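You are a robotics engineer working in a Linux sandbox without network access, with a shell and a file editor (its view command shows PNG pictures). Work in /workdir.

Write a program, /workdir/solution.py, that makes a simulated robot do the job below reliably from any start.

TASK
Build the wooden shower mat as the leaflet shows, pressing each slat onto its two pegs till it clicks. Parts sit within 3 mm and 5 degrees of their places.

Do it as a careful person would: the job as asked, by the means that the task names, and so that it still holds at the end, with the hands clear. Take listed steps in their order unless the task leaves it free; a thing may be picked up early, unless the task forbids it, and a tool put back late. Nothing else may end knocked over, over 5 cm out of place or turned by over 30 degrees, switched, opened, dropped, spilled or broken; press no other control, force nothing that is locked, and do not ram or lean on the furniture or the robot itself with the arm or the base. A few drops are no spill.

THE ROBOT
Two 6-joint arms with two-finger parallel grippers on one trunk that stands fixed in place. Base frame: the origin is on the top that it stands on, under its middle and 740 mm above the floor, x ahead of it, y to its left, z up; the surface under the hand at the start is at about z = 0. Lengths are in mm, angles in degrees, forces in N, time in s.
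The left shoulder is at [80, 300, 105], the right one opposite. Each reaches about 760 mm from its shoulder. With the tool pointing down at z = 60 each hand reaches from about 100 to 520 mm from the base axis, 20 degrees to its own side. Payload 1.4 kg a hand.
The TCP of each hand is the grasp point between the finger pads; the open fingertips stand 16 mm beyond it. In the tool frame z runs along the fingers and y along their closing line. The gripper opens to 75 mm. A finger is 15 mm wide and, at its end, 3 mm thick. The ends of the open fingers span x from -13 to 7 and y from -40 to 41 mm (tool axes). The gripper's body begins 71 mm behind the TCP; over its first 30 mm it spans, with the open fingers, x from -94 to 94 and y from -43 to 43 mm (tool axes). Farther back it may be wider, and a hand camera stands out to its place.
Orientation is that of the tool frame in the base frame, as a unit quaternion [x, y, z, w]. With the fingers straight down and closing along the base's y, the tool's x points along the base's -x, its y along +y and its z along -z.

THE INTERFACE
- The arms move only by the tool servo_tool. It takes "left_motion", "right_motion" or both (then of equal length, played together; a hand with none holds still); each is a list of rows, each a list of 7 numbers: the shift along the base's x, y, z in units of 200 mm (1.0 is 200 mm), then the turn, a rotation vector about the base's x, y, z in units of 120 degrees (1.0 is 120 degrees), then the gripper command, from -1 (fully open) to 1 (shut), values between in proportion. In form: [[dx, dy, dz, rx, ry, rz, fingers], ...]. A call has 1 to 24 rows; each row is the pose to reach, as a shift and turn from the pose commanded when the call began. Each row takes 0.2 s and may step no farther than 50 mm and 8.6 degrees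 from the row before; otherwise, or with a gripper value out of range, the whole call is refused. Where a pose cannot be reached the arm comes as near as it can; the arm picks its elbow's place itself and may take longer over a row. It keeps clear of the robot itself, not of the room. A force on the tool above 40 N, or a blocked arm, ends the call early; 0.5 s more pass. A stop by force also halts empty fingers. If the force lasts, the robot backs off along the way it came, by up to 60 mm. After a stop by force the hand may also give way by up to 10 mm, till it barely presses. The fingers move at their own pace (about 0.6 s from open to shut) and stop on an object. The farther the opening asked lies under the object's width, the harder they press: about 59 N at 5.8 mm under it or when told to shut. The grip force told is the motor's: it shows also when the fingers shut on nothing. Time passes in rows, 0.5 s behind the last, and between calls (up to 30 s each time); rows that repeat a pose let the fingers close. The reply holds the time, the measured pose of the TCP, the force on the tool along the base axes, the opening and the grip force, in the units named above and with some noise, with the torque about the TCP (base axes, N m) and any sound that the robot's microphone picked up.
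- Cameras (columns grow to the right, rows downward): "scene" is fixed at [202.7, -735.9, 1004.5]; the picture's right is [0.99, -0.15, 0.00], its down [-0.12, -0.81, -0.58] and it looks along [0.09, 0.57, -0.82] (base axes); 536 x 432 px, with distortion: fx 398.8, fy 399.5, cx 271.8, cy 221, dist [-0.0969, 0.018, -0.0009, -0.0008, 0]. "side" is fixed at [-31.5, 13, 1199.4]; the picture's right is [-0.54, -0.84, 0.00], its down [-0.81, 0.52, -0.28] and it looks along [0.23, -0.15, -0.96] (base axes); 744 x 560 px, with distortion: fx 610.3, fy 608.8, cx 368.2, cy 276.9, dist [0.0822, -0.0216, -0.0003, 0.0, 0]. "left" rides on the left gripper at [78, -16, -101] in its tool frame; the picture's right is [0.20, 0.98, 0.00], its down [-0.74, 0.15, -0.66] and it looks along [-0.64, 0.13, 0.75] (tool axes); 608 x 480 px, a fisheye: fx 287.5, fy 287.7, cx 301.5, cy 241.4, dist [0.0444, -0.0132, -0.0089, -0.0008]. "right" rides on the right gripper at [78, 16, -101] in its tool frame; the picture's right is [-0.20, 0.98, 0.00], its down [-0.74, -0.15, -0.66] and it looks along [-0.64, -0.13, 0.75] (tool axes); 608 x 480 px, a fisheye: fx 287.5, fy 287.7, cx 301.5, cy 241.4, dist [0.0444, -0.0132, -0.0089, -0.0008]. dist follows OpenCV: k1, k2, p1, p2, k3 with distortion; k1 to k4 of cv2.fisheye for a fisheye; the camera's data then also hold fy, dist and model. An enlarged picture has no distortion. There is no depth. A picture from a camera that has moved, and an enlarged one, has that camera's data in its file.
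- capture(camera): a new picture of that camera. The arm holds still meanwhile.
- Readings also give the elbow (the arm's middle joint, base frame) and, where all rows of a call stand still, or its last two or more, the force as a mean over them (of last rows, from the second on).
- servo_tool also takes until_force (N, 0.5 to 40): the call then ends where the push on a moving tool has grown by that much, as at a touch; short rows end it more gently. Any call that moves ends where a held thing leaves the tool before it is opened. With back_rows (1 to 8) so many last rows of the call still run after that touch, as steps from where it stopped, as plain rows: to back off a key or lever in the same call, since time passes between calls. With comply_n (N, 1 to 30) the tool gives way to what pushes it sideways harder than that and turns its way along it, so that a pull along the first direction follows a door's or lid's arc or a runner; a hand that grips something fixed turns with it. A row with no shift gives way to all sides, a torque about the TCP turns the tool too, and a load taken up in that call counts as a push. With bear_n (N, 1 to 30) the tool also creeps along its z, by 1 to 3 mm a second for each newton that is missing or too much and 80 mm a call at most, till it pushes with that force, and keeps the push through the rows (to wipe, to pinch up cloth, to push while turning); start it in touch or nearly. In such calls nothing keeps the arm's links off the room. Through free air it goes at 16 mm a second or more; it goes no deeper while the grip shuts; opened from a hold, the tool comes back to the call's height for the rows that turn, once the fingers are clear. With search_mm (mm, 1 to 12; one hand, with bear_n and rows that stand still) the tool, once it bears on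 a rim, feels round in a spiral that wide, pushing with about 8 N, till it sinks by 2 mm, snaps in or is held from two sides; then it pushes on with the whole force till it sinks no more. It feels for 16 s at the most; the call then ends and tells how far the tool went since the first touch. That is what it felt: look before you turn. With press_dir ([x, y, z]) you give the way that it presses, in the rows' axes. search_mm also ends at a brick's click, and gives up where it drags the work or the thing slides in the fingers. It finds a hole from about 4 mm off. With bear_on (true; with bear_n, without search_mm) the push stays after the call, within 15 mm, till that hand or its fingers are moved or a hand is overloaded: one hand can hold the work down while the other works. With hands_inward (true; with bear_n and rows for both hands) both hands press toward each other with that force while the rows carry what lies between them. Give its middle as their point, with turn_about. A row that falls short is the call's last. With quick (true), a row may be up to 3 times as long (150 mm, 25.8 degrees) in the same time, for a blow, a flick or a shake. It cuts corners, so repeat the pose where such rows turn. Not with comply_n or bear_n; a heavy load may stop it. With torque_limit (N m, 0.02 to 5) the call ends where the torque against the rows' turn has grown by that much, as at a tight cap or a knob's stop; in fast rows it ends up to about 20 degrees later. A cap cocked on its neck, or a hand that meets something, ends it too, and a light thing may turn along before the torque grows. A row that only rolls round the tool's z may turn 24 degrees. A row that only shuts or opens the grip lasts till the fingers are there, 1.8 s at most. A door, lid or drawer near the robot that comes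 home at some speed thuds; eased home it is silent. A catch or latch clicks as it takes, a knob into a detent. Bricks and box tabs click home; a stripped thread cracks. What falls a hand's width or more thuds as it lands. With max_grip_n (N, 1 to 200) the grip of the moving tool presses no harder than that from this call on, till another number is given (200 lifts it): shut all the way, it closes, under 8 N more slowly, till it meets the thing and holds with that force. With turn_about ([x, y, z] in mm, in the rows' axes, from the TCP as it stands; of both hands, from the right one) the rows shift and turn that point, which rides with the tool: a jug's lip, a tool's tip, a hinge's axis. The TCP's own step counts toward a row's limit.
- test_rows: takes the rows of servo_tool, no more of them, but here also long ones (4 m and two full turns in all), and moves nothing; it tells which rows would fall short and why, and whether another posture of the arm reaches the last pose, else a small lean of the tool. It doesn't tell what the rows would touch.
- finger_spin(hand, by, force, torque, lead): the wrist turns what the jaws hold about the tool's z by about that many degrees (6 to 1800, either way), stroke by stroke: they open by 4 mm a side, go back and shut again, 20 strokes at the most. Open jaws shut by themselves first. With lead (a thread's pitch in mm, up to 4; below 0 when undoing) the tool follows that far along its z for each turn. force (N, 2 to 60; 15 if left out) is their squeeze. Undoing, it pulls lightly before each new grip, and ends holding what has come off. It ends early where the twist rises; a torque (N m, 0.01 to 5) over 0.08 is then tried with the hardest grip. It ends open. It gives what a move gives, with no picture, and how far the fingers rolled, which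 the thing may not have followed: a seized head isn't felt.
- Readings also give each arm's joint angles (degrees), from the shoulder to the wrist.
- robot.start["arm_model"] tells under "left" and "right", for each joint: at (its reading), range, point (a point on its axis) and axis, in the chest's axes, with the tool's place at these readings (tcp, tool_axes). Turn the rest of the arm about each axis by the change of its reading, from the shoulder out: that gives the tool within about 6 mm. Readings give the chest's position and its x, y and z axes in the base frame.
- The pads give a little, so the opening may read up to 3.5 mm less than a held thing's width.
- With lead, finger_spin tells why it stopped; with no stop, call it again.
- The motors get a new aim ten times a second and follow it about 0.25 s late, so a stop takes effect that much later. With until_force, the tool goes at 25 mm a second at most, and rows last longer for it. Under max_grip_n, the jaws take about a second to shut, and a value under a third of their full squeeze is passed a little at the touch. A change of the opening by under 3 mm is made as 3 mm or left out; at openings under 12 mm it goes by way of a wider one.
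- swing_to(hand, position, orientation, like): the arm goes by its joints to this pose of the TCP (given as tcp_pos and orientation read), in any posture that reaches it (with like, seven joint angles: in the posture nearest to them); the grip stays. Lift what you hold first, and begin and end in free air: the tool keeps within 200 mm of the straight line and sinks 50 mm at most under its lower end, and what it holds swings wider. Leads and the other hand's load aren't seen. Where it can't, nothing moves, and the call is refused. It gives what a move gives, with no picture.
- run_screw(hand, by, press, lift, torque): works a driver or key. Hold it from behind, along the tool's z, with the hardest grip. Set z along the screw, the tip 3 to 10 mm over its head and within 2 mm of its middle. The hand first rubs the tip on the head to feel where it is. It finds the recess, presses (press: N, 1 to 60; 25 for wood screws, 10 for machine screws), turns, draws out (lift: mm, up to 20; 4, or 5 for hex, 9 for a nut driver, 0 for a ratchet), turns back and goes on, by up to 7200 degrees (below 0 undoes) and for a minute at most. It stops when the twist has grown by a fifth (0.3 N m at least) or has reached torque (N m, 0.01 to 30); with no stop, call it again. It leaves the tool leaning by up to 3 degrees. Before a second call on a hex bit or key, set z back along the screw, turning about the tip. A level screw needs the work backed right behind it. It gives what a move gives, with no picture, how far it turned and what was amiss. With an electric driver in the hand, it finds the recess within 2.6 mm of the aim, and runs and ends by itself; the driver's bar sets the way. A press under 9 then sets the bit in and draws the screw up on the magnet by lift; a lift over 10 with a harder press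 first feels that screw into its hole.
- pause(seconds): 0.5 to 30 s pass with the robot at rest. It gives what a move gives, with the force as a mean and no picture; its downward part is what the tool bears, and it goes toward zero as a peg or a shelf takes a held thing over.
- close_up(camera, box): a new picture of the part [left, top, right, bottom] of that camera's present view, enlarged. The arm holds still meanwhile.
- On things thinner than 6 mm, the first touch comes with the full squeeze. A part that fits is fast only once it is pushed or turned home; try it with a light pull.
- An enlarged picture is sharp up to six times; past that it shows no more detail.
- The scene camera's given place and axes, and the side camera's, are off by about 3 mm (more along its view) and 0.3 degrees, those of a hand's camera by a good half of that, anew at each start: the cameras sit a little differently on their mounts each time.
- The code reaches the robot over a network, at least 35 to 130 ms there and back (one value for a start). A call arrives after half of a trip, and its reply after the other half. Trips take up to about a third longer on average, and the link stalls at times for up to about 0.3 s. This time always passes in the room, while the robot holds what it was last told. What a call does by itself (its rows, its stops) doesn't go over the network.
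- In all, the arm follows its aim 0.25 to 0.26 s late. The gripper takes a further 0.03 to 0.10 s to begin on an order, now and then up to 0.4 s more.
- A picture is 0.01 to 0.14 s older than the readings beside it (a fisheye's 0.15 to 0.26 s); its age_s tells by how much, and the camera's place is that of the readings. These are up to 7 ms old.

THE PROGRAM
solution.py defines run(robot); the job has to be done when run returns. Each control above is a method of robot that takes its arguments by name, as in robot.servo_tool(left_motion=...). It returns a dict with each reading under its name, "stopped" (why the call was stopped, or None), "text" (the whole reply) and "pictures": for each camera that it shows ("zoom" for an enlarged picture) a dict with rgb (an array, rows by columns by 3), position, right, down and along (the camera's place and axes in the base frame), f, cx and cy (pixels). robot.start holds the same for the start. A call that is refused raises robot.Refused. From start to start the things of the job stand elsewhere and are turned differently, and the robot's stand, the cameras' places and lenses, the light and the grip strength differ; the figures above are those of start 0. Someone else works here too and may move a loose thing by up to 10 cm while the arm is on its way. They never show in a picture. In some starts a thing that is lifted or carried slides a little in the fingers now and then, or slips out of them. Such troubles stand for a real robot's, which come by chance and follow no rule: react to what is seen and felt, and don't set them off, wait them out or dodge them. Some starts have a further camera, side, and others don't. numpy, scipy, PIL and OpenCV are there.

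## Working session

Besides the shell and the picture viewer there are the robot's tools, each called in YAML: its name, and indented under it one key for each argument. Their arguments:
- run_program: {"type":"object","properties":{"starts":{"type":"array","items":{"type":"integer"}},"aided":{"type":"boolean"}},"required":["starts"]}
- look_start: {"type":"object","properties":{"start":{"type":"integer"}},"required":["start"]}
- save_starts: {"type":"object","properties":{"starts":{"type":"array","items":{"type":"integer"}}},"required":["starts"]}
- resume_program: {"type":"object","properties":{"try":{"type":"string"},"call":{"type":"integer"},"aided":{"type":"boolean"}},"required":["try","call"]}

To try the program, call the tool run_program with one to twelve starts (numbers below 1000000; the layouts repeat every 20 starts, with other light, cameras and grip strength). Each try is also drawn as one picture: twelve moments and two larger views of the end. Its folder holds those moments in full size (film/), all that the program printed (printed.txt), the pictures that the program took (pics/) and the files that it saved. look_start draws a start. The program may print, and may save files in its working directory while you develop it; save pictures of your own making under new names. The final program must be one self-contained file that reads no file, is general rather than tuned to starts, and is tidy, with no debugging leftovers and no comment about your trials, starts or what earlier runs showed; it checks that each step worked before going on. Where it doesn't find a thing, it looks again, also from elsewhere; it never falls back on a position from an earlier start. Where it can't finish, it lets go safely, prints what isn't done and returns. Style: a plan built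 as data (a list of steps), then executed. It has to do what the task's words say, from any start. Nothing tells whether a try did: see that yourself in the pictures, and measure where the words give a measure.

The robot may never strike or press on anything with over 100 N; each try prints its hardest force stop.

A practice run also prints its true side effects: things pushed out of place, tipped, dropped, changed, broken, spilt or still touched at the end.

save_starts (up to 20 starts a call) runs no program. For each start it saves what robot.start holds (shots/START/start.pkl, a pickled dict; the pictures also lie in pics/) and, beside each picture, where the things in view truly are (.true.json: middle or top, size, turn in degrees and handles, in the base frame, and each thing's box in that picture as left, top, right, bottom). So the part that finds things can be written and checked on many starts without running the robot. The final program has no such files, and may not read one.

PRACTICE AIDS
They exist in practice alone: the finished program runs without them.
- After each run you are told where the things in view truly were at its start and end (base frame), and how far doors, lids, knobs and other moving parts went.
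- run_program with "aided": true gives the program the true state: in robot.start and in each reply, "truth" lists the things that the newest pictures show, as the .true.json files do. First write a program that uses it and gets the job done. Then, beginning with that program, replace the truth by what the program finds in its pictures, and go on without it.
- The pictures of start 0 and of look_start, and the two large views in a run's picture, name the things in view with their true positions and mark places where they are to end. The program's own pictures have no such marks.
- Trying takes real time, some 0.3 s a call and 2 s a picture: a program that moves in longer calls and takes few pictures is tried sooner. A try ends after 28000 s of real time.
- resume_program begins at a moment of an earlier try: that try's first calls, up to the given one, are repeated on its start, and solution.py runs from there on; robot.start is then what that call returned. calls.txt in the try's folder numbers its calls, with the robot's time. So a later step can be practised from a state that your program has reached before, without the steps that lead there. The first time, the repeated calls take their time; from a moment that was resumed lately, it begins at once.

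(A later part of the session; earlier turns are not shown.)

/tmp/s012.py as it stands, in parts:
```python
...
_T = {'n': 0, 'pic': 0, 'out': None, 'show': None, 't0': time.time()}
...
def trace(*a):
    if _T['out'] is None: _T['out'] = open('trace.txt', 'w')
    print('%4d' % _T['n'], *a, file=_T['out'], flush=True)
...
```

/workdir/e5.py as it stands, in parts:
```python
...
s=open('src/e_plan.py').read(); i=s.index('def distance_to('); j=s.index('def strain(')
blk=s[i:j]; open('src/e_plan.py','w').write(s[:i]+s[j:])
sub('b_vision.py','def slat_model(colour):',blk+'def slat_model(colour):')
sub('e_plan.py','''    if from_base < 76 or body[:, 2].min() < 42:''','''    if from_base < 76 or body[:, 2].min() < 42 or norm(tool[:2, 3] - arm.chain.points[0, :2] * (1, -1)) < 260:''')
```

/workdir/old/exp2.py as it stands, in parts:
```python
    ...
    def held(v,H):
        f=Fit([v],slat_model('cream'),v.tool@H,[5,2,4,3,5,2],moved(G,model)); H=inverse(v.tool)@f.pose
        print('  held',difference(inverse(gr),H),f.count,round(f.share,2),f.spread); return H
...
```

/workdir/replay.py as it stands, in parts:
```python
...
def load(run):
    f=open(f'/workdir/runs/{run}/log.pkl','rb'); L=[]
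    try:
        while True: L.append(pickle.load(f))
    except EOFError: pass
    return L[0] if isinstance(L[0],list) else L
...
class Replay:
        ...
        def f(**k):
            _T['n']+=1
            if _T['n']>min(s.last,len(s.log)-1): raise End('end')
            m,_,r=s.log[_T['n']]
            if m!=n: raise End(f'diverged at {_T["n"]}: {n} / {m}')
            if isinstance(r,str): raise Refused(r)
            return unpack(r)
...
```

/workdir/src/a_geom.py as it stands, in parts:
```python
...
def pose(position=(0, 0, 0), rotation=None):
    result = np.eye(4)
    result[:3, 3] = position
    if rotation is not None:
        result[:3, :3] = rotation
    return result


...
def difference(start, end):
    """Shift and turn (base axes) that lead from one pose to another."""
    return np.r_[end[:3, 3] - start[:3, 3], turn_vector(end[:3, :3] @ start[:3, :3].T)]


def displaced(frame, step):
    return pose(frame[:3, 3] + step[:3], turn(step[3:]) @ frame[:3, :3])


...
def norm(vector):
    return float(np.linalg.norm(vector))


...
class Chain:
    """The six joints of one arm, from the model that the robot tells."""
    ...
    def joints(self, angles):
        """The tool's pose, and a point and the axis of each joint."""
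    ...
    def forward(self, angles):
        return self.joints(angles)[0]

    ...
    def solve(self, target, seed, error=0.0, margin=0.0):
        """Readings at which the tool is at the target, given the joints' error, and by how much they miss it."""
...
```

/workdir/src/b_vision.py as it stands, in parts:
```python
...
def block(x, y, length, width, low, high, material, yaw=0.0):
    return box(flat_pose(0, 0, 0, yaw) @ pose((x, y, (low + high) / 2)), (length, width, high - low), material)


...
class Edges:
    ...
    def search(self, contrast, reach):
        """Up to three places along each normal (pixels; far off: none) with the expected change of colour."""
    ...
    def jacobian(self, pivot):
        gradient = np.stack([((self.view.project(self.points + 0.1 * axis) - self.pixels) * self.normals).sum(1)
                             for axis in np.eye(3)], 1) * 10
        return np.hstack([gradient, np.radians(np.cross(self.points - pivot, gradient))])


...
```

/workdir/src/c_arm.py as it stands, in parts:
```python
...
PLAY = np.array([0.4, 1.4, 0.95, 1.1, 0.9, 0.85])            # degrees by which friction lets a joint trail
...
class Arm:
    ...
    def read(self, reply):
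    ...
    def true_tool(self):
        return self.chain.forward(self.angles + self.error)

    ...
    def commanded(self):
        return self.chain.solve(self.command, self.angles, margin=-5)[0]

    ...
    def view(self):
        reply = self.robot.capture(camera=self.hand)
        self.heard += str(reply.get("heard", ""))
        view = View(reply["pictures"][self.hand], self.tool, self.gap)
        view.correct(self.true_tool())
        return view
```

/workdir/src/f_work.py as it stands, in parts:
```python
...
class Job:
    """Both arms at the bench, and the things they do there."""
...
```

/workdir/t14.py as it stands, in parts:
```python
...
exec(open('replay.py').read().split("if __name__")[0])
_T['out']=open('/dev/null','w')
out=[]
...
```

View /workdir/runs/013_start29/film.png

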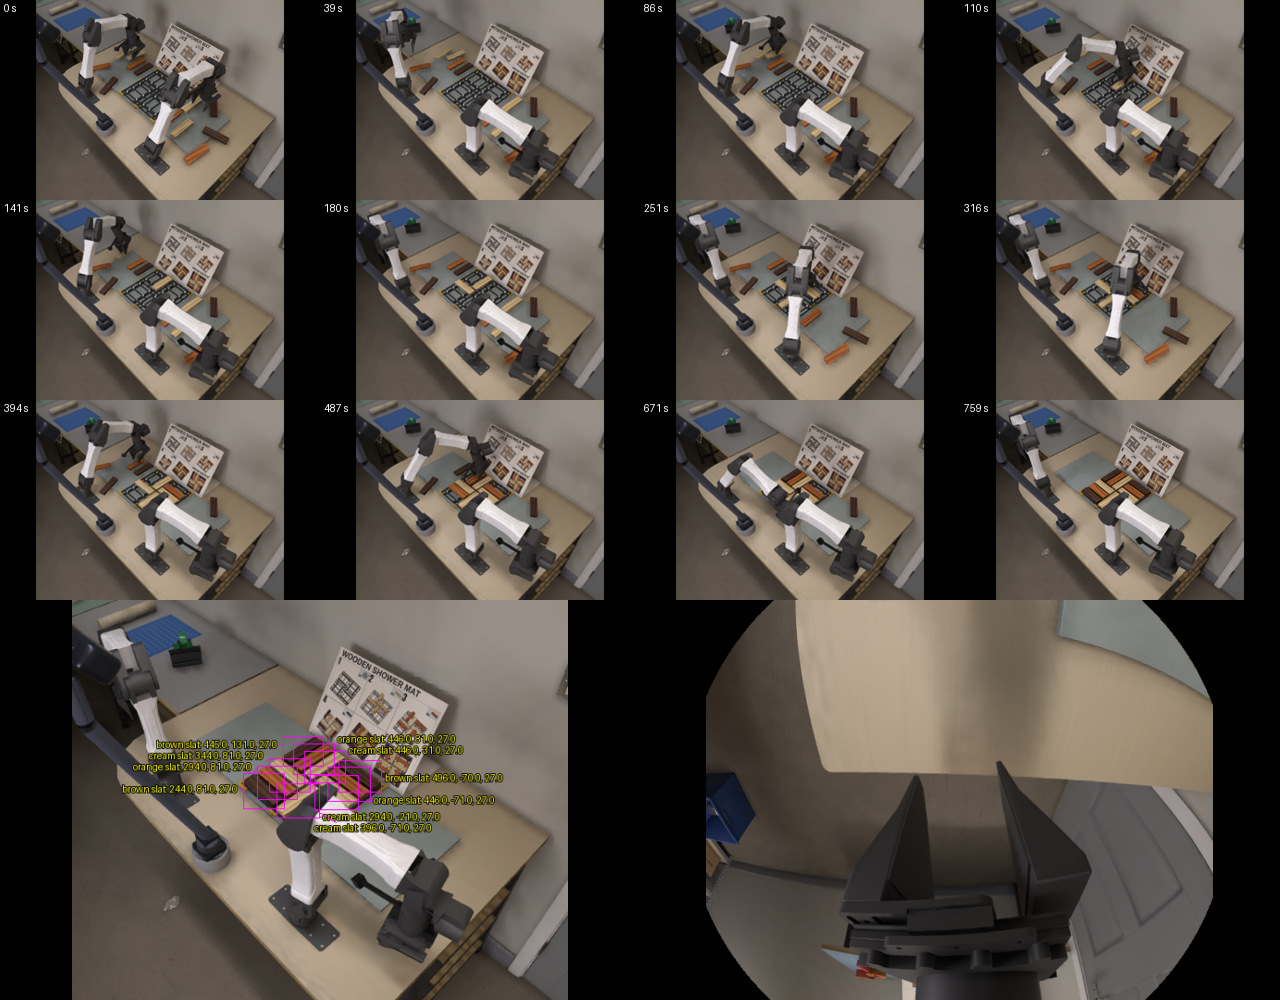

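```bash
cd /workdir; grep -v -E 'send|step' runs/013_start35/trace.txt | cut -c1-420 | head -60; python replay.py 013_start35 50 62; ls v/r
```

```text
   0 cwd /workdir/runs/013_start35
   7 grid by scene (array([371. , 106.6,   0. ]), np.float64(-0.24630357593621957))
  10 grid by side (array([370. , 105.4,  -0. ]), np.float64(0.2378672777359225))
  10   loose b 452,321,19 y0 t2 e356 | b 289,396,20 y0 t2 e301 | c 289,320,20 y180 t2 e376 | c 522,529,21 y98 t1 e201 | o 528,402,19 y176 t2 e289 | o 288,501,19 y46 t1 e274
  10   loose b 317,-287,19 y18 t2 e209 | b 454,-186,20 y0 t0 e323 | b 452,321,19 y0 t2 e356 | b 289,396,20 y0 t2 e301 | c 454,-109,19 y0 t1 e266 | c 289,320,20 y180 t2 e376 | c 522,529,21 y98 t1 e201 | o 492,-259,19 y163 t2 e303 | o 291,-110,20 y1 t0 e231 | o 528,402,19 y176 t2 e289 | o 288,501,19 y46 t1 e274
  10   loose b 317,-287,19 y18 t2 e209 | b 454,-186,20 y0 t0 e323 | b 452,321,19 y0 t2 e356 | b 289,396,20 y0 t2 e301 | c 454,-109,19 y0 t1 e266 | c 289,320,20 y180 t2 e376 | c 522,529,21 y98 t1 e201 | o 492,-259,19 y163 t2 e303 | o 291,-110,20 y1 t0 e231 | o 528,402,19 y176 t2 e289 | o 288,501,19 y46 t1 e274
  10   on top cream b 317,-287,19 y18 t2 e209 | b 454,-186,20 y0 t0 e323 | b 452,321,19 y0 t2 e356 | b 289,396,20 y0 t2 e301 | c 454,-109,19 y0 t1 e266 | c 289,320,20 y180 t2 e376 | c 522,529,21 y98 t1 e201 | o 492,-259,19 y163 t2 e303 | o 291,-110,20 y1 t0 e231 | o 528,402,19 y176 t2 e289 | o 288,501,19 y46 t1 e274
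  10   on top cream b 317,-287,19 y18 t2 e209 | b 454,-186,20 y0 t0 e323 | b 452,321,19 y0 t2 e356 | b 289,396,20 y0 t2 e301 | c 236,-181,19 y13 t1 e133 | c 454,-109,19 y0 t1 e266 | c 289,320,20 y180 t2 e376 | c 522,529,21 y98 t1 e201 | o 492,-259,19 y163 t2 e303 | o 291,-110,20 y1 t0 e231 | o 528,402,19 y176 t2 e289 | o 288,501,19 y46 t1 e274
  13   look left c13 1859 0.73 [-4.  -6.8  2.7 -4.  -4.1  2.8] spread [0.2 0.2 0.1 0.1 0.1 0. ] 
  19   look right c19 2164 0.93 [ 1.2 -3.9  0.6 -0.5  0.4  3.8] spread [0.2 0.1 0.1 0.  0.1 0. ] 
  24   look left c24 1658 0.92 [-1.3 10.   5.1  0.  -0.2  0.1] spread [0.1 0.1 0.1 0.  0.1 0. ] 
  24   loose b 317,-287,19 y18 t2 e209 | b 454,-186,20 y0 t0 e323 | b 453,321,19 y0 t1 e149 | b 289,397,18 y180 t1 e128 | c 236,-181,19 y13 t1 e133 | c 454,-109,19 y0 t1 e266 | c 289,320,19 y0 t0 e190 | c 181,432,14 y90 t16 e55 | c 522,529,21 y98 t1 e201 | o 492,-259,19 y163 t2 e303 | o 291,-110,20 y1 t0 e231 | o 528,402,19 y176 t2 e289 | o 288,505,17 y46 t1 e171
  24 grasp left (0, 8) 58 1.4 [289.3 320.3  19.2] middle []
  28   look left c28 1207 0.96 [ 0.1 -2.6 -1.1 -0.4 -0.2 -0.1] spread [0.1 0.1 0.1 0.  0.1 0. ] 
  28   track 176 1.0 [ 0.1  0.  -0.4  0.2  0.  -0. ] spread [0.3 0.2 0.6 1.6 0.5 0.1]
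  28 at 20 [-0.4 -2.9 -0.  -0.6 -0.6 -0.3]
  32   look left c32 970 0.96 [-0.  -0.1 -0.9 -0.  -0.1 -0.1] spread [0.1 0.1 0.1 0.  0.1 0. ] 
  32   track 175 1.0 [ 0.1  0.  -0.3  0.3 -0.   0.1] spread [0.2 0.2 0.5 1.4 0.4 0.1]
  32 at 0 [ 0.1 -0.2 -0.5 -0.2 -0.1 -0.2]
  35   look left c35 1135 0.94 [ 0.5  0.5  0.8  0.4 -0.1 -0. ] spread [0.1 0.1 0.1 0.  0.1 0. ] 
  35   held 144 1.0 [-0.  -1.1  0.1 -0.  -0.  -0. ] still 1.0
  37   look left c37 1277 0.92 [ -7.4  -0.7 -16.8   0.    0.4  -0.1] spread [0.1 0.1 0.1 0.  0.1 0. ] 
  37   held 80 0.94 [-0.2  0.4 -0.5  0.  -0.2  0. ] still 0.94
  42   look left c42 1134 0.92 [ 0.7  0.2  0.3  0.4 -0.   0. ] spread [0.1 0.1 0.1 0.  0.1 0. ] 
  42   held 88 0.94 [-0.  -0.1 -0.2  0.  -0.4 -0.1] still 0.94
  42 steer 14 [ 0.8  0.2  1.   1.4 -1.   0.1]
  44   look left c44 1050 0.92 [-0.2 -0.9 -0.8 -0.2  0.  -0.1] spread [0.1 0.1 0.1 0.  0.1 0. ] 
  44   held 104 0.93 [-0.   0.1 -0.4  0.  -0.2  0.1] still 0.93
  44 on pegs [ 0.1 -0.4  1.6  1.6  0.1 -0.2] 
  46 pressed 20 17 snap
  51   look left c51 1270 0.9 [-2.4 -0.7 -1.1 -0.1 -0.  -0.1] spread [0.1 0.1 0.1 0.  0.1 0. ] 
  51 inspect 150 0.86 [-0.1 -0.4  0.2  0.4 -0.6  0.1] cream
  51 DONE Step(colour='cream', quarter=0, across=26)
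  53   look left c53 143 0.51 [ 1.3  2.2 -6.3  2.6  1.4 -1.5] spread [0.7 0.6 0.8 0.3 0.3 0.2] NOT PLACED
  53   loose b 317,-287,19 y18 t2 e209 | b 454,-186,20 y0 t0 e323 | b 453,321,19 y0 t1 e149 | b 296,382,21 y0 t1 e100 | c 236,-181,19 y13 t1 e133 | c 454,-109,19 y0 t1 e266 | c 181,432,14 y90 t16 e55 | c 536,527,25 y98 t19 e76 | o 492,-259,19 y163 t2 e303 | o 291,-110,20 y1 t0 e231 | o 528,402,19 y176 t2 e289 | o 288,505,17 y46 t1 e171
  53 SETBACK the slat is not where it was seen
  56   look left c56 168 0.46 [ 5.7  6.9 -5.9 -3.8  2.5 -2.3] spread [0.6 0.5 0.9 0.3 0.3 0.2] NOT PLACED
  56   loose b 317,-287,19 y18 t2 e209 | b 454,-186,20 y0 t0 e323 | b 453,321,19 y0 t1 e149 | b 338,381,20 y0 t0 e61 | c 236,-181,19 y13 t1 e133 | c 454,-109,19 y0 t1 e266 | c 181,432,14 y90 t16 e55 | c 534,525,24 y99 t21 e71 | o 492,-259,19 y163 t2 e303 | o 291,-110,20 y1 t0 e231 | o 528,402,19 y176 t2 e289 | o 288,505,17 y46 t1 e171
  59   look left c59 199 0.34 [-16.6   1.3   7.8   4.   -1.4   0.8] spread [0.5 1.3 2.8 0.5 0.4 0.2] NOT PLACED
  59   gone orange [288.3 504.7  16.6]
  59   loose b 317,-287,19 y18 t2 e209 | b 454,-186,20 y0 t0 e323 | b 453,321,19 y0 t1 e149 | b 305,372,16 y1 t1 e197 | c 236,-181,19 y13 t1 e133 | c 454,-109,19 y0 t1 e266 | c 534,525,24 y99 t21 e71 | o 492,-259,19 y163 t2 e303 | o 291,-110,20 y1 t0 e231 | o 528,402,19 y176 t2 e289 | o 301,477,19 y46 t1 e110
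  59 SETBACK the slat is not where it was seen
  62   look left c62 190 0.39 [-1.7  0.5 -4.2 -0.6 -2.3  1. ] spread [0.5 1.  1.3 0.4 0.3 0.2] NOT PLACED
  62   loose b 317,-287,19 y18 t2 e209 | b 454,-186,20 y0 t0 e323 | b 453,321,19 y0 t1 e149 | b 303,370,16 y0 t2 e183 | c 236,-181,19 y13 t1 e133 | c 454,-109,19 y0 t1 e266 | c 534,525,24 y99 t21 e71 | o 492,-259,19 y163 t2 e303 | o 291,-110,20 y1 t0 e231 | o 528,402,19 y176 t2 e289 | o 302,475,16 y46 t1 e165
  62 SETBACK no cream slat is within reach
  64   look left c64 214 0.39 [-18.5  -5.1  32.9   5.4   1.7   1.1] spread [0.4 1.1 1.2 0.4 0.2 0.2] NOT PLACED
  64   loose b 317,-287,19 y18 t2 e209 | b 454,-186,20 y0 t0 e323 | b 453,321,19 y0 t1 e149 | b 302,370,17 y0 t1 e137 | c 236,-181,19 y13 t1 e133 | c 454,-109,19 y0 t1 e266 | c 534,525,24 y99 t21 e71 | o 492,-259,19 y163 t2 e303 | o 291,-110,20 y1 t0 e231 | o 528,402,19 y176 t2 e289 | o 302,475,16 y46 t1 e165
  64 SETBACK no cream slat is within reach
  66   look left c66 150 0.34 [-17.7  -1.6  -2.    0.8  -2.8   0.6] spread [0.4 1.4 1.6 0.5 0.3 0.2] NOT PLACED
  66   loose b 317,-287,19 y18 t2 e209 | b 454,-186,20 y0 t0 e323 | b 453,321,19 y0 t1 e149 | b 303,370,17 y0 t1 e150 | c 236,-181,19 y13 t1 e133 | c 454,-109,19 y0 t1 e266 | c 534,525,24 y99 t21 e71 | o 492,-259,19 y163 t2 e303 | o 291,-110,20 y1 t0 e231 | o 528,402,19 y176 t2 e289 | o 302,475,16 y46 t1 e167
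  66 SETBACK no cream slat is within reach
  68   look left c68 154 0.36 [-18.2   1.5   2.5  -0.1  -2.3   0.3] spread [0.4 1.7 3.  0.5 0.5 0.3] NOT PLACED
  68   loose b 317,-287,19 y18 t2 e209 | b 454,-186,20 y0 t0 e323 | b 453,321,19 y0 t1 e149 | b 303,370,17 y0 t1 e146 | c 236,-181,19 y13 t1 e133 | c 454,-109,19 y0 t1 e266 | c 534,525,24 y99 t21 e71 | o 492,-259,19 y163 t2 e303 | o 291,-110,20 y1 t0 e231 | o 528,402,19 y176 t2 e289 | o 302,475,16 y46 t1 e164
  68 SETBACK no cream slat is within reach
  70   look left c70 142 0.34 [-14.6   4.5   4.   -1.5  -0.1  -0.2] spread [0.4 2.1 4.7 0.6 0.7 0.3] NOT PLACED
  70   loose b 317,-287,19 y18 t2 e209 | b 454,-186,20 y0 t0 e323 | b 453,321,19 y0 t1 e149 | b 304,370,16 y0 t1 e197 | c 236,-181,19 y13 t1 e133 | c 454,-109,19 y0 t1 e266 | c 534,525,24 y99 t21 e71 | o 492,-259,19 y163 t2 e303 | o 291,-110,20 y1 t0 e231 | o 528,402,19 y176 t2 e289 | o 302,475,16 y46 t1 e164
  70 SETBACK no cream slat is within reach
  72   look left c72 185 0.39 [-15.    1.7   6.7   0.3  -0.1  -0.2] spread [0.4 1.4 1.6 0.5 0.2 0.2] NOT PLACED
  72   loose b 317,-287,19 y18 t2 e209 | b 454,-186,20 y0 t0 e323 | b 453,321,19 y0 t1 e149 | b 303,370,16 y0 t1 e192 | c 236,-181,19 y13 t1 e133 | c 454,-109,19 y0 t1 e266 | c 534,525,24 y99 t21 e71 | o 492,-259,19 y163 t2 e303 | o 291,-110,20 y1 t0 e231 | o 528,402,19 y176 t2 e289 | o 302,475,16 y46 t1 e165
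  72 SETBACK no cream slat is within reach
cream slat, near left: the slat is not where it was seen
cream slat, near left: the slat is not where it was seen
cream slat, near left: no cream slat is within reach
end
51.png
51i.png
53.png
56.png
59.png
62.png
```

```bash
cd /workdir; cat mont.py; python -c "
import cv2,numpy as np
a=[cv2.resize(cv2.imread(f'v/r/{n}.png'),None,fx=.7,fy=.7,interpolation=cv2.INTER_AREA) for n in (53,56,59,62)]
cv2.imwrite('v/a.png',np.vstack([np.hstack(a[:2]),np.hstack(a[2:])]))"; grep -E '^ +(5[2-9]|6[0-3]) ' runs/013_start35/trace.txt | grep -E 'send|step' | cut -c1-200
```

```text
import pickle,cv2,numpy as np,sys
def mont(ims,cols,w=None):
    h=max(i.shape[0] for i in ims); w=max(i.shape[1] for i in ims)
    rows=(len(ims)+cols-1)//cols
    M=np.zeros((rows*h,cols*w,3),np.uint8)
    for k,i in enumerate(ims):
        M[(k//cols)*h:(k//cols)*h+i.shape[0],(k%cols)*w:(k%cols)*w+i.shape[1]]=i
    return M
if __name__=='__main__':
  S=[pickle.load(open(f'shots/{i}/start.pkl','rb')) for i in range(20)]
  for cam in ('side','scene'):
    for a in range(0,20,6):
        ims=[]
        for i in range(a,min(a+6,20)):
            im=S[i]['pictures'][cam]['rgb'][:,:,::-1].copy()
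            cv2.putText(im,str(i),(5,25),0,0.9,(0,255,0),2); ims.append(im)
        cv2.imwrite(f'v/{cam}{a}.png',mont(ims,3))
  52   send left 24 cmd-q [-0.1  1.9 -1.6  0.9  1.4 -1.1] F [-16.5, -4.5, -3.6] gap 46.2  
  54   send left 5 cmd-q [-0.1  0.6 -1.8  0.9  0.1  0.3] F [-9.5, -1.9, -3.7] gap 46.2  
  55   send left 4 cmd-q [-0.1 -2.4 -0.2 -0.1  0.1 -0. ] F [-1.3, 0.0, -4.7] gap 46.2  
  55     step [ 0.  -0.7  0.   0.   0.   0. ] short [-0.  -0.6 -0.   0.  -0.  -0. ] miss [ 0.2 -0.3 -5.6  0.1 -0.1 -0. ] sag [-0.  -0.5 -0.2 -0.1  0.1  0. ] play [0.4 1.7 1.2 1.2 1.1 0.9]
  57   send left 24 cmd-q [-0.2 -1.8  1.  -0.1 -1.4  1.1] F [8.1, 8.7, 1.6] gap 46.2  
  58   send left 17 cmd-q [-0.3 -1.5  0.9 -1.3 -1.3  0.9] F [2.6, 8.2, 2.1] gap 46.2  
  60   send left 5 cmd-q [ 0.1 -0.4 -0.2 -0.2  0.2 -0. ] F [0.2, 0.2, -0.9] gap 46.2  
  61   send left 3 cmd-q [-0.2 -1.6 -0.  -0.1 -0.1 -0.1] F [1.7, 3.2, -2.0] gap 46.2  
  61     step [ 0.  -0.9  0.   0.   0.   0. ] short [-0.   0.6  0.  -0.  -0.  -0. ] miss [ 0.5  0.6  1.1  1.5 -0.2 -0.1] sag [-0.  -0.3 -0.2 -0.1  0.1  0. ] play [0.4 1.5 1.2 1.2 1.1 0.9]
  63   send left 5 cmd-q [ 0.1 -0.3 -0.2 -0.1  0.3  0.1] F [0.9, 0.5, -1.7] gap 46.2  
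```

View /workdir/v/a.png

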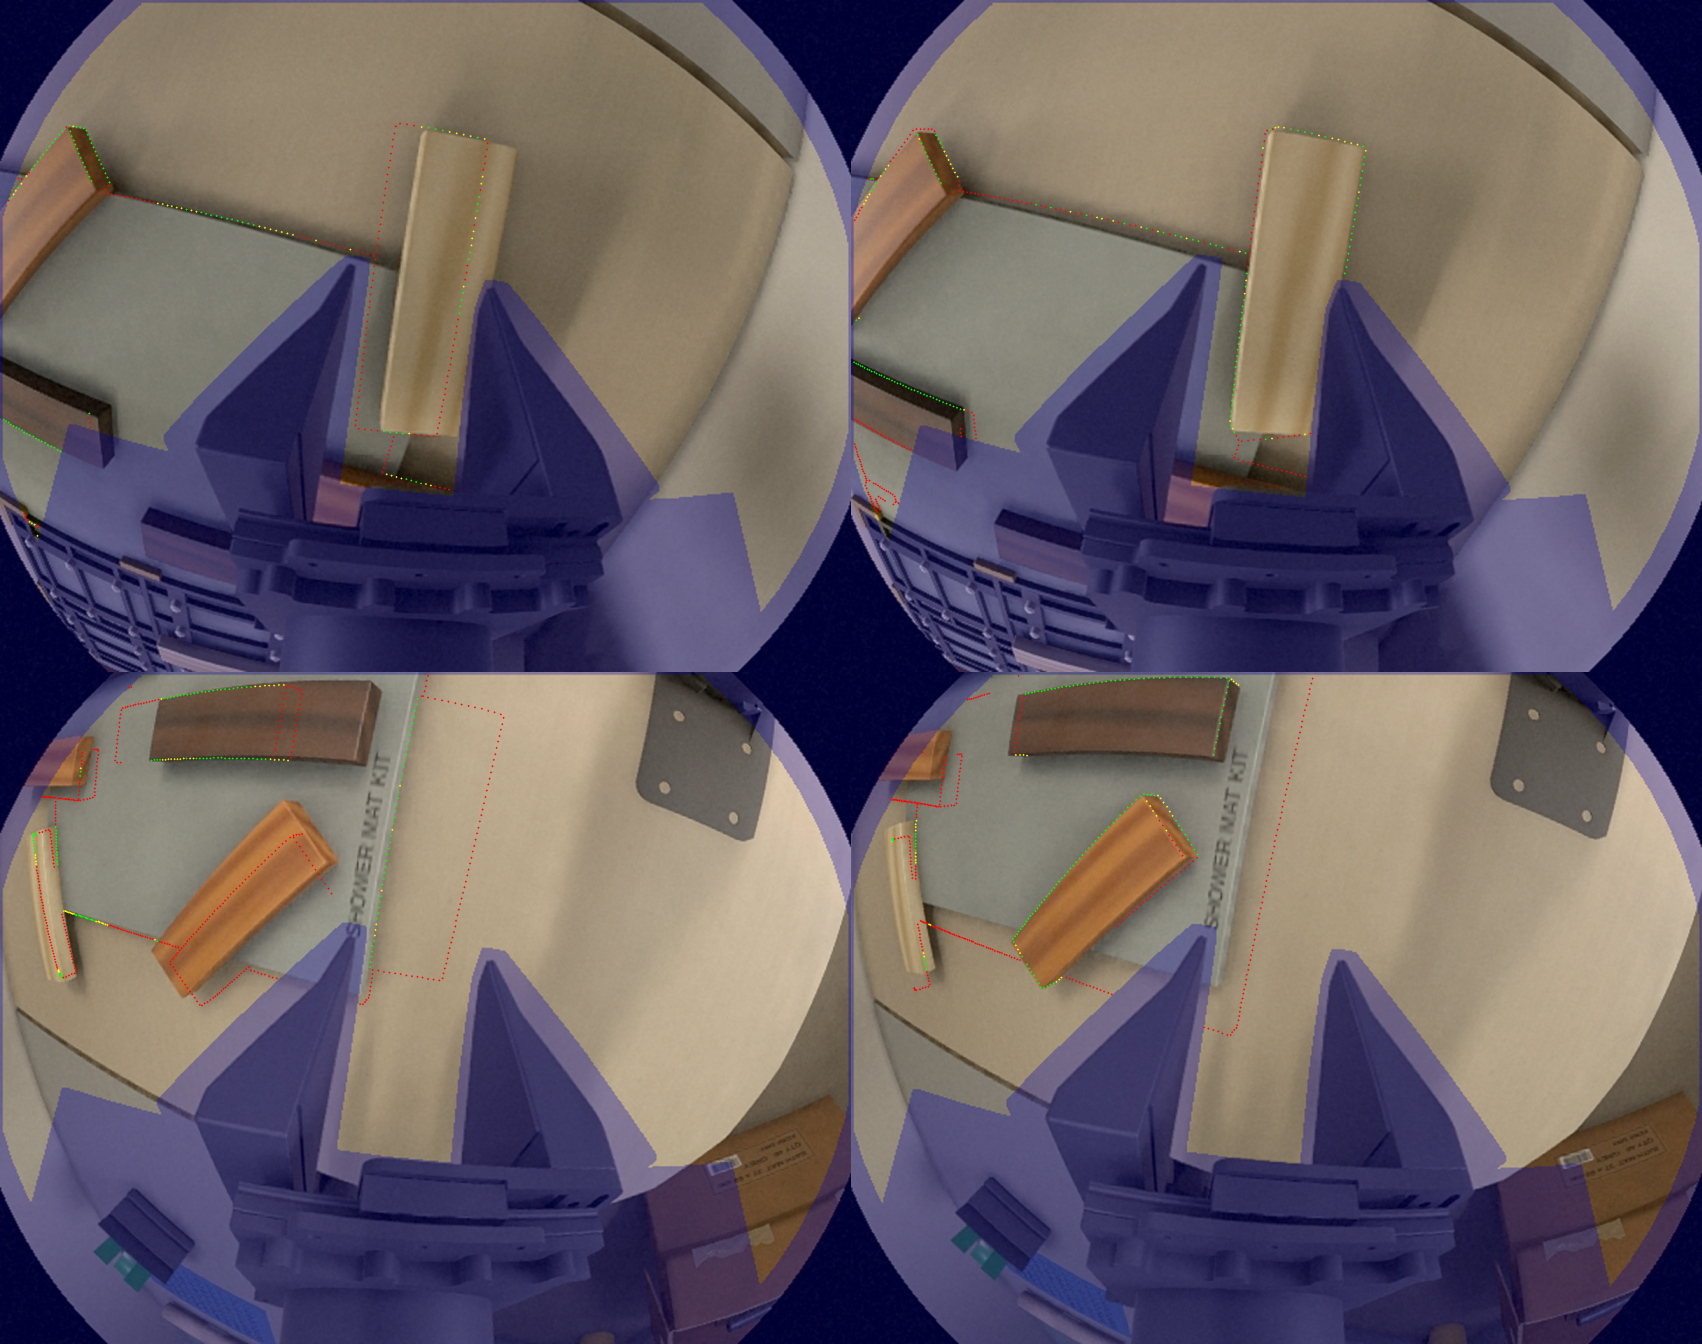

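```bash
cd /workdir; python - <<'E'
import re,glob,numpy as np
for run in sorted(glob.glob('runs/013*')):
    out=[]
    for l in open(run+'/trace.txt'):
        if '  look' in l:
            m=re.search(r'look (\w)\w+ c(\d+) (\d+) ([\d.]+) \[(.*?)\]',l); v=np.array(m[5].split(),float)
            if np.linalg.norm(v[:3])>8 or float(m[4])<0.75: out.append(f"{m[1]}{m[2]}:{m[3]}/{m[4]}({v[0]:.0f},{v[1]:.0f},{v[2]:.0f};{np.linalg.norm(v[3:]):.0f}){'NP' if 'NOT' in l else ''}")
    print(run[5:],' '.join(out))
E
cat > t21.py <<'E'
"""collect (arm, read angles, true tool, quality) and look inputs from replays -> looks_RUN.pkl"""
import sys; run_name=sys.argv[1]; sys.argv=sys.argv[:1]
src=open('replay.py').read().replace("'src/","'old/src4/").replace("__name__=='__main__'","False"); exec(src)
_T['out']=open('/dev/null','w'); OUT=[]; last={}
def sh(view,fit,tag):
    if tag=='': last['fit']=fit
_T['show']=sh
ol=Job.look
def look(self,arm,doubt=4.0,unsure=()):
    before=arm.true_tool(); view,placed=ol(self,arm,doubt,unsure); f=last['fit']; b=self.bench
    OUT.append(dict(n=_T['n'],hand=arm.hand,angles=arm.angles,read=arm.tool,gap=arm.gap,before=before,true=view.tool,placed=placed,share=f.share,count=f.count,spread=f.spread,doubt=doubt,
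        trail=arm.commanded()-arm.angles,held=arm.held and (arm.held.colour,arm.held.pose),grid=b.grid,seated=list(b.seated),loose=[(s.colour,s.pose,s.evidence) for s in b.loose],unsure=list(unsure),caller=sys._getframe(1).f_code.co_name+'/'+sys._getframe(2).f_code.co_name))
    return view,placed
Job.look=look
try: run(Replay(run_name))
except End as e: print(e)
pickle.dump(OUT,open(f'v/looks_{run_name}.pkl','wb')); print(run_name,len(OUT))
E
(for r in 29 35 38; do python t21.py 013_start$r | tail -1; done) & (for r in 32 22 20; do python t21.py 013_start$r | tail -1; done); wait
```

```text
013_start20 l13:2071/0.92(5,6,-4;3) l87:299/0.85(3,-13,4;0) r661:282/0.7(5,1,-3;2) r696:446/0.78(3,8,-3;2)
013_start22 l13:2284/0.95(2,11,-3;2) l24:216/0.88(5,-10,0;2) r162:180/0.71(-4,-3,2;3)
013_start29 l24:330/0.76(-5,10,-5;0) l38:1114/0.92(-6,-5,-3;1) l229:423/0.73(-4,-4,1;2) l282:1098/0.88(-6,13,4;1) r343:275/0.93(2,9,3;1)
013_start32 r19:2277/0.94(7,-14,-3;5) r92:1063/0.93(5,6,-2;1) r132:800/0.82(1,11,2;1) r166:262/0.67(12,19,3;1) r171:256/0.72(-4,2,-2;1) r174:267/0.74(1,-0,1;0) r177:248/0.73(-1,0,0;0) r180:146/0.61(1,-2,-3;1) l258:198/0.72(1,0,0;0) l329:443/0.74(-1,1,-1;1) r372:192/0.56(4,16,1;1) r385:747/0.8(1,-8,-0;0) r419:563/0.81(6,-2,6;0)
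013_start35 l13:1859/0.73(-4,-7,3;6) l24:1658/0.92(-1,10,5;0) l37:1277/0.92(-7,-1,-17;0) l53:143/0.51(1,2,-6;3)NP l56:168/0.46(6,7,-6;5)NP l59:199/0.34(-17,1,8;4)NP l62:190/0.39(-2,0,-4;3)NP l64:214/0.39(-18,-5,33;6)NP l66:150/0.34(-18,-2,-2;3)NP l68:154/0.36(-18,2,2;2)NP l70:142/0.34(-15,4,4;2)NP l72:185/0.39(-15,2,7;0)NP l74:152/0.36(-18,4,0;3)NP l76:145/0.33(-18,-1,-2;3)NP
013_start38 l13:1794/0.85(7,-6,-1;3) r19:1994/0.93(3,-9,0;4) l42:845/0.91(0,-11,-0;1) r46:810/0.94(8,3,0;1) l50:461/0.88(2,-8,1;1) l68:1054/0.84(9,3,5;1) l73:919/0.87(-5,5,-4;0) l310:649/0.91(-8,7,-5;1) l378:424/0.76(6,7,1;1) r425:390/0.72(-1,1,-1;1) r451:596/0.73(1,0,-1;1) r458:462/0.7(-1,-2,-1;1) r461:484/0.7(-1,1,-0;0) r464:467/0.72(-1,-0,-0;0) r470:518/0.73(-0,1,2;0) r484:601/0.69(1,2,-0;0)
013_start32 111
013_start29 114
013_start35 21
013_start22 121
013_start20 181
013_start38 119
```

```bash
cd /workdir; cat > t22.py <<'E'
from dev import *
from replay import load
np.set_printoptions(precision=2,suppress=True,linewidth=200)
def skew(p): return np.array([[0,-p[2],p[1]],[p[2],0,-p[0]],[-p[1],p[0],0]])
def design(C,o,off):
    T,J=C.jacobian(o['angles']+off); q=o['angles']
    F={}
    F['off']=J
    F['back']=J*np.clip(o['trail']/PLAY,-1,1)
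    F['scale']=J*((q-C.rest)/60)
    _,P,A=C.joints(q+off)
    pts=[(P[1]+P[2])/2,(P[2]+P[3])/2,(P[4]+T[:3,3])/2]; m=[1.0,0.8,1.0]; own=[1,2,5]
    tau=np.array([sum(np.cross(p-P[j],(0,0,-9.81*mm))@A[j] for p,mm,k in zip(pts,m,own) if k>=j)/1000 for j in range(6)])
    F['grav']=J*tau/np.array([3,3,3,1,1,1])
    R=T[:3,:3]; F['tool']=np.kron(np.eye(2),R)
    F['base']=np.block([[np.eye(3),-np.radians(skew(T[:3,3]-C.points[0]))],[np.zeros((3,3)),np.eye(3)]])
    return F,difference(T,o['true'])
if __name__=='__main__':
  W=np.array([1,1,1,3,3,3])
  for run in ('013_start35','013_start32','013_start29','013_start38','013_start22','013_start20'):
    st=pickle.load(open(f'runs/{run}/log.pkl','rb'))[2]; L=pickle.load(open(f'v/looks_{run}.pkl','rb'))
    for hand in('left','right'):
        C=Chain(st,hand); O=[o for o in L if o['hand']==hand and o['placed'] and o['share']>0.8 and o['count']>250 and 'pegs' not in o['caller']]
        if len(O)<5: continue
        off=np.mean([C.solve(o['true'],o['angles'],margin=-20)[0]-o['angles'] for o in O],0)
        D=[design(C,o,off) for o in O]; y=np.concatenate([d[1]*W for d in D]); out=[]
        for keys in (['off'],['off','back'],['off','scale'],['off','grav'],['off','tool'],['off','base'],['off','back','scale'],['off','back','grav'],['off','back','tool'],['off','back','base'],['off','back','scale','grav','tool','base']):
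            A=np.vstack([np.hstack([d[0][k] for k in keys])*W[:,None] for d in D]); x=np.linalg.solve(A.T@A+0.3*np.eye(A.shape[1]),A.T@y)
            r=(y-A@x).reshape(-1,6)/W; out.append(f"{'+'.join(k[:2] if k!='base' else 'B' for k in keys)} {np.sqrt((r[:,:3]**2).sum(1).mean()):.1f}/{np.sqrt((r[:,3:]**2).sum(1).mean()):.2f}")
        print(run[4:],hand[0],len(O),off,' '.join(out)); print('     ',*[f'{k}{x[6*i:6*i+6].round(1)}' for i,k in enumerate(keys)][1:])
E
python t22.py
```

```text
start35 l 7 [-1.15 -6.1   6.97 -6.29 -2.08  1.87] of 9.5/1.51 of+ba 7.9/1.18 of+sc 2.3/0.88 of+gr 5.7/1.34 of+to 1.8/0.66 of+B 2.1/0.44 of+ba+sc 2.2/0.81 of+ba+gr 5.2/1.29 of+ba+to 1.8/0.58 of+ba+B 1.8/0.43 of+ba+sc+gr+to+B 0.7/0.15
      back[-0.3  0.1 -0.2 -0.2 -0.2 -0.1] scale[ 1.2 -0.1 -1.6 -1.1 -0.4  1.2] grav[ 0.   0.5 -1.6  0.2 -0.  -0. ] tool[ 1.6  0.7 -0.4  3.2 -1.3 -1.1] base[-1.6  0.8  0.2  1.1  0.8 -0.7]
start32 l 36 [ 0.91  0.01  0.13 -1.15  2.06  0.08] of 2.0/0.44 of+ba 1.7/0.38 of+sc 1.8/0.43 of+gr 1.8/0.46 of+to 1.7/0.44 of+B 1.4/0.39 of+ba+sc 1.5/0.38 of+ba+gr 1.5/0.41 of+ba+to 1.3/0.38 of+ba+B 1.1/0.29 of+ba+sc+gr+to+B 0.9/0.29
      back[-0.2 -0.1 -0.  -0.2 -0.2 -0.3] scale[ 0.   0.2 -0.  -0.  -0.8 -0.1] grav[ 0.  -0.  -0.1  0.7  0.3  0.1] tool[-1.2  0.2 -0.4  0.  -0.1  0.1] base[-1.2 -2.1 -0.  -0.2 -0.6  0.1]
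start32 r 39 [-1.34  3.84 -3.76  4.    1.43  0.12] of 6.3/0.75 of+ba 5.8/0.78 of+sc 4.2/0.99 of+gr 5.5/0.85 of+to 5.7/0.67 of+B 1.8/0.44 of+ba+sc 4.0/0.97 of+ba+gr 4.8/0.86 of+ba+to 4.8/0.72 of+ba+B 1.5/0.40 of+ba+sc+gr+to+B 1.1/0.31
      back[-0.2 -0.2 -0.1 -0.2 -0.2 -0.2] scale[-0.3  1.8  0.4  0.9 -1.2  0. ] grav[ 0.  -0.7  0.8  1.3  0.9 -1. ] tool[-1.  -1.2  1.1 -0.1  0.   1.1] base[15.  -0.7 -0.5 -0.  -0.8  0.7]
start29 l 44 [ 0.03 -3.04  4.24 -3.42 -0.24  0.11] of 6.3/0.98 of+ba 6.0/0.99 of+sc 3.5/0.94 of+gr 5.1/0.87 of+to 4.4/0.83 of+B 2.8/0.62 of+ba+sc 3.4/0.92 of+ba+gr 4.9/0.87 of+ba+to 4.3/0.82 of+ba+B 2.7/0.58 of+ba+sc+gr+to+B 1.4/0.39
      back[-0.2 -0.1 -0.  -0.2 -0.2 -0.2] scale[ 0.2 -1.6 -0.3 -0.1 -0.3 -0.1] grav[ 0.   1.  -1.3  1.   0.7 -1.1] tool[ 2.7 -1.4 -0.6 -0.  -0.3  0.7] base[-8.6  2.2  0.7 -0.  -0.9  0.2]
start29 r 47 [-0.06  0.71 -0.18  1.06  0.33  1.15] of 4.6/0.71 of+ba 4.3/0.72 of+sc 2.9/0.84 of+gr 4.4/0.70 of+to 4.2/0.70 of+B 2.6/0.43 of+ba+sc 2.8/0.81 of+ba+gr 4.1/0.70 of+ba+to 4.1/0.67 of+ba+B 2.2/0.43 of+ba+sc+gr+to+B 1.1/0.28
      back[-0.2 -0.1 -0.  -0.2 -0.2 -0.2] scale[-0.1  0.8 -0.   0.   0.2 -0. ] grav[ 0.  -0.4  0.1  0.7  0.7 -0.5] tool[ 2.9  0.2 -1.   0.  -0.2  0.1] base[ 7.  -0.6 -0.7 -0.1 -1.1  0.2]
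start38 l 45 [ 1.53  3.42 -4.66  1.94  0.69 -0.88] of 7.4/0.95 of+ba 7.2/0.87 of+sc 3.7/1.19 of+gr 6.8/0.93 of+to 5.7/0.91 of+B 1.9/0.56 of+ba+sc 3.6/1.16 of+ba+gr 6.7/0.91 of+ba+to 5.6/0.81 of+ba+B 1.7/0.45 of+ba+sc+gr+to+B 1.5/0.42
      back[-0.1 -0.1 -0.1 -0.3 -0.2 -0.2] scale[-0.1  1.8  0.2 -0.1  0.   0. ] grav[ 0.  -1.   1.7  0.2  1.4  0.5] tool[ 1.4 -1.5  0.2 -0.3  0.1  1. ] base[11.9 -5.   0.4 -0.3 -0.9  0.4]
start38 r 39 [-2.13  0.38 -0.36  0.44 -0.71  2.2 ] of 4.1/0.62 of+ba 3.9/0.54 of+sc 3.2/0.67 of+gr 3.7/0.52 of+to 3.8/0.55 of+B 2.0/0.53 of+ba+sc 3.1/0.57 of+ba+gr 3.5/0.47 of+ba+to 3.5/0.46 of+ba+B 1.8/0.45 of+ba+sc+gr+to+B 1.2/0.35
      back[-0.2 -0.1 -0.1 -0.2 -0.2 -0.2] scale[-0.2  0.1  0.   0.5 -2.5 -0. ] grav[ 0.  -0.1  1.2  0.5 -1.1 -1. ] tool[-1.4  0.6 -0.7  0.  -0.7  0.3] base[ 5.7 -5.7 -0.8 -0.1 -0.2  0.5]
start22 l 44 [-1.08  1.38 -1.05  1.72  0.25 -1.1 ] of 3.5/0.47 of+ba 3.3/0.43 of+sc 2.2/0.63 of+gr 3.1/0.56 of+to 3.2/0.50 of+B 2.3/0.46 of+ba+sc 1.8/0.59 of+ba+gr 2.9/0.54 of+ba+to 3.0/0.46 of+ba+B 1.9/0.41 of+ba+sc+gr+to+B 1.0/0.32
      back[-0.  -0.1  0.  -0.2 -0.2 -0.2] scale[-0.   0.2  0.1  0.7 -1.   0. ] grav[ 0.  -0.1  1.4  0.1 -0.   0.1] tool[ 0.6  2.4  0.  -0.2 -0.4 -1.2] base[ 7.8 -0.7 -0.8  0.  -0.5 -0.3]
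start22 r 41 [ 1.1   0.38  0.04  0.61  0.97 -4.41] of 3.8/0.59 of+ba 3.2/0.50 of+sc 2.6/0.71 of+gr 3.7/0.55 of+to 2.6/0.56 of+B 3.1/0.58 of+ba+sc 2.2/0.59 of+ba+gr 3.1/0.44 of+ba+to 2.3/0.46 of+ba+B 2.5/0.48 of+ba+sc+gr+to+B 1.2/0.33
      back[-0.2 -0.1 -0.  -0.3 -0.2 -0.3] scale[-0.1 -0.7 -0.2 -0.1 -0.8  0.1] grav[ 0.   0.5 -0.6  0.7 -0.2 -0.4] tool[ 1.2  1.6  0.1 -0.1 -0.3 -1. ] base[ 3.6  4.4 -0.3 -0.  -0.9 -0.4]
start20 l 41 [-0.72  3.11 -3.36  2.88  1.    0.47] of 5.1/0.64 of+ba 4.7/0.64 of+sc 3.1/0.76 of+gr 4.7/0.67 of+to 4.8/0.67 of+B 2.2/0.47 of+ba+sc 3.0/0.76 of+ba+gr 4.2/0.66 of+ba+to 4.3/0.65 of+ba+B 1.9/0.43 of+ba+sc+gr+to+B 1.2/0.39
      back[-0.1 -0.1 -0.  -0.2 -0.1 -0.2] scale[-0.3  1.7  0.1  0.5  0.3 -0.1] grav[ 0.  -0.8  1.   0.7  0.7  0.3] tool[-2.   1.2  0.   0.1  0.  -0.9] base[10.7  0.3  0.1  0.3 -0.6 -0.6]
start20 r 98 [-0.7   1.16 -1.28  1.35 -0.55 -0.63] of 3.1/0.75 of+ba 2.7/0.71 of+sc 2.3/0.78 of+gr 2.9/0.75 of+to 2.8/0.74 of+B 1.6/0.49 of+ba+sc 2.0/0.72 of+ba+gr 2.6/0.71 of+ba+to 2.5/0.70 of+ba+B 1.3/0.40 of+ba+sc+gr+to+B 1.1/0.30
      back[-0.1 -0.1 -0.  -0.2 -0.2 -0.2] scale[ 0.2  0.1 -0.1 -0.2  0.2 -0. ] grav[ 0.   0.   0.   0.3  0.  -0.6] tool[ 0.4  0.3 -2.4 -0.1 -0.2  0. ] base[ 8.  -0.9 -3.1 -0.1 -1.6  0.1]
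```

```bash
cd /workdir; cat > t23.py <<'E'
from t22 import *
import copy
W=np.array([1,1,1,3,3,3])
def shifted(C,s):
    B=copy.copy(C); B.points=C.points+s; B.tool=pose(s)@C.tool; return B
def feats(C,q,P):
    T,J=C.jacobian(q); R=T[:3,:3]
    return T,np.hstack([np.eye(6)[:,:3]*P['base'],J*P['off'],J*(q-C.rest)/60*P['scale'],np.kron(np.eye(2),R)*P['tool']])
def gp(C,les,P):
    A=[];y=[]
    for q,T in les:
        F,X=feats(C,q,P); A.append(X*W[:,None]/P['noise']); y.append(difference(F,T)*W/P['noise'])
    A=np.vstack(A); return np.linalg.solve(A.T@A+np.eye(A.shape[1]),A.T@np.concatenate(y))
def nn(B,les,q):
    E=np.array([B.solve(T,a,margin=-20)[0]-a for a,T in les]); w=1/(0.5+np.linalg.norm((np.array([a for a,_ in les])-q)/(60,15,25,25,30,90),axis=1))**3
    return w@E/w.sum()
DATA=[]
for run in ('013_start35','013_start32','013_start29','013_start38','013_start22','013_start20'):
    st=pickle.load(open(f'runs/{run}/log.pkl','rb'))[2]; L=pickle.load(open(f'v/looks_{run}.pkl','rb'))
    for hand in('left','right'):
        DATA.append((run,Chain(st,hand),[o for o in L if o['hand']==hand and o['placed'] and 'pegs' not in o['caller']]))
def test(name,P,mode):
    far=[];nearby=[]
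    for run,C,O in DATA:
        les=[]; prev=None
        for o in O:
            q=o['angles']
            if les and o['share']>0.75:
                w=gp(C,les,P); s=w[:3]*P['base']*(mode!='old'); B=shifted(C,s); isfar=norm(difference(prev['read'],o['read']))>70
                if not isfar: p=B.forward(q+B.solve(prev['true'],prev['angles'],margin=-20)[0]-prev['angles'])
                elif mode=='gp': F,X=feats(C,q,P); p=displaced(F,X@w)
                else: p=B.forward(q+nn(B,les,q))
                (far if isfar else nearby).append(difference(p,o['true']))
            les=[l for l in les if norm(l[0]-q)>15]+[(q,o['true'])]; prev=o
    f=lambda d:(np.percentile(np.linalg.norm(np.array(d)[:,:3],axis=1),(50,90,98,100)),np.percentile(np.linalg.norm(np.array(d)[:,3:],axis=1),(50,98)))
    print(name,'far',*f(far),'near',*f(nearby))
P0=dict(base=np.array([8,3,2.]),off=1.5,scale=0.0,tool=0.0,noise=2.0)
test('old',P0,'old'); test('base nn',P0,'nn'); test('base gp',P0,'gp')
P1=dict(P0,scale=0.6,tool=np.array([1.5,1.5,1.5,.4,.4,.4]),noise=1.5)
test('full nn',P1,'nn'); test('full gp',P1,'gp')
P2=dict(P0,base=np.array([8,8,8.]))
test('iso nn',P2,'nn')
P2=dict(P0,base=np.array([10,4,3.]),noise=4.0)
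test('noisy nn',P2,'nn')
E
python t23.py
```

```text
old far [ 3.99  8.71 12.96 18.35] [0.67 1.87] near [ 1.36  2.87  4.66 11.45] [0.34 1.1 ]
base nn far [2.59 4.94 6.86 8.43] [0.66 1.85] near [1.26 2.62 3.9  5.43] [0.33 1.1 ]
base gp far [2.74 5.55 6.87 8.34] [0.65 1.68] near [1.26 2.62 3.9  5.43] [0.33 1.1 ]
full nn far [2.56 5.03 6.5  7.91] [0.66 1.84] near [1.24 2.62 3.94 5.42] [0.33 1.1 ]
full gp far [2.43 4.82 5.9  7.77] [0.65 1.83] near [1.24 2.62 3.94 5.42] [0.33 1.1 ]
iso nn far [2.6  5.03 7.28 8.65] [0.65 1.83] near [1.29 2.62 3.98 5.49] [0.33 1.1 ]
noisy nn far [ 2.71  5.31  7.59 10.28] [0.66 1.85] near [1.24 2.64 3.92 5.49] [0.33 1.1 ]
```

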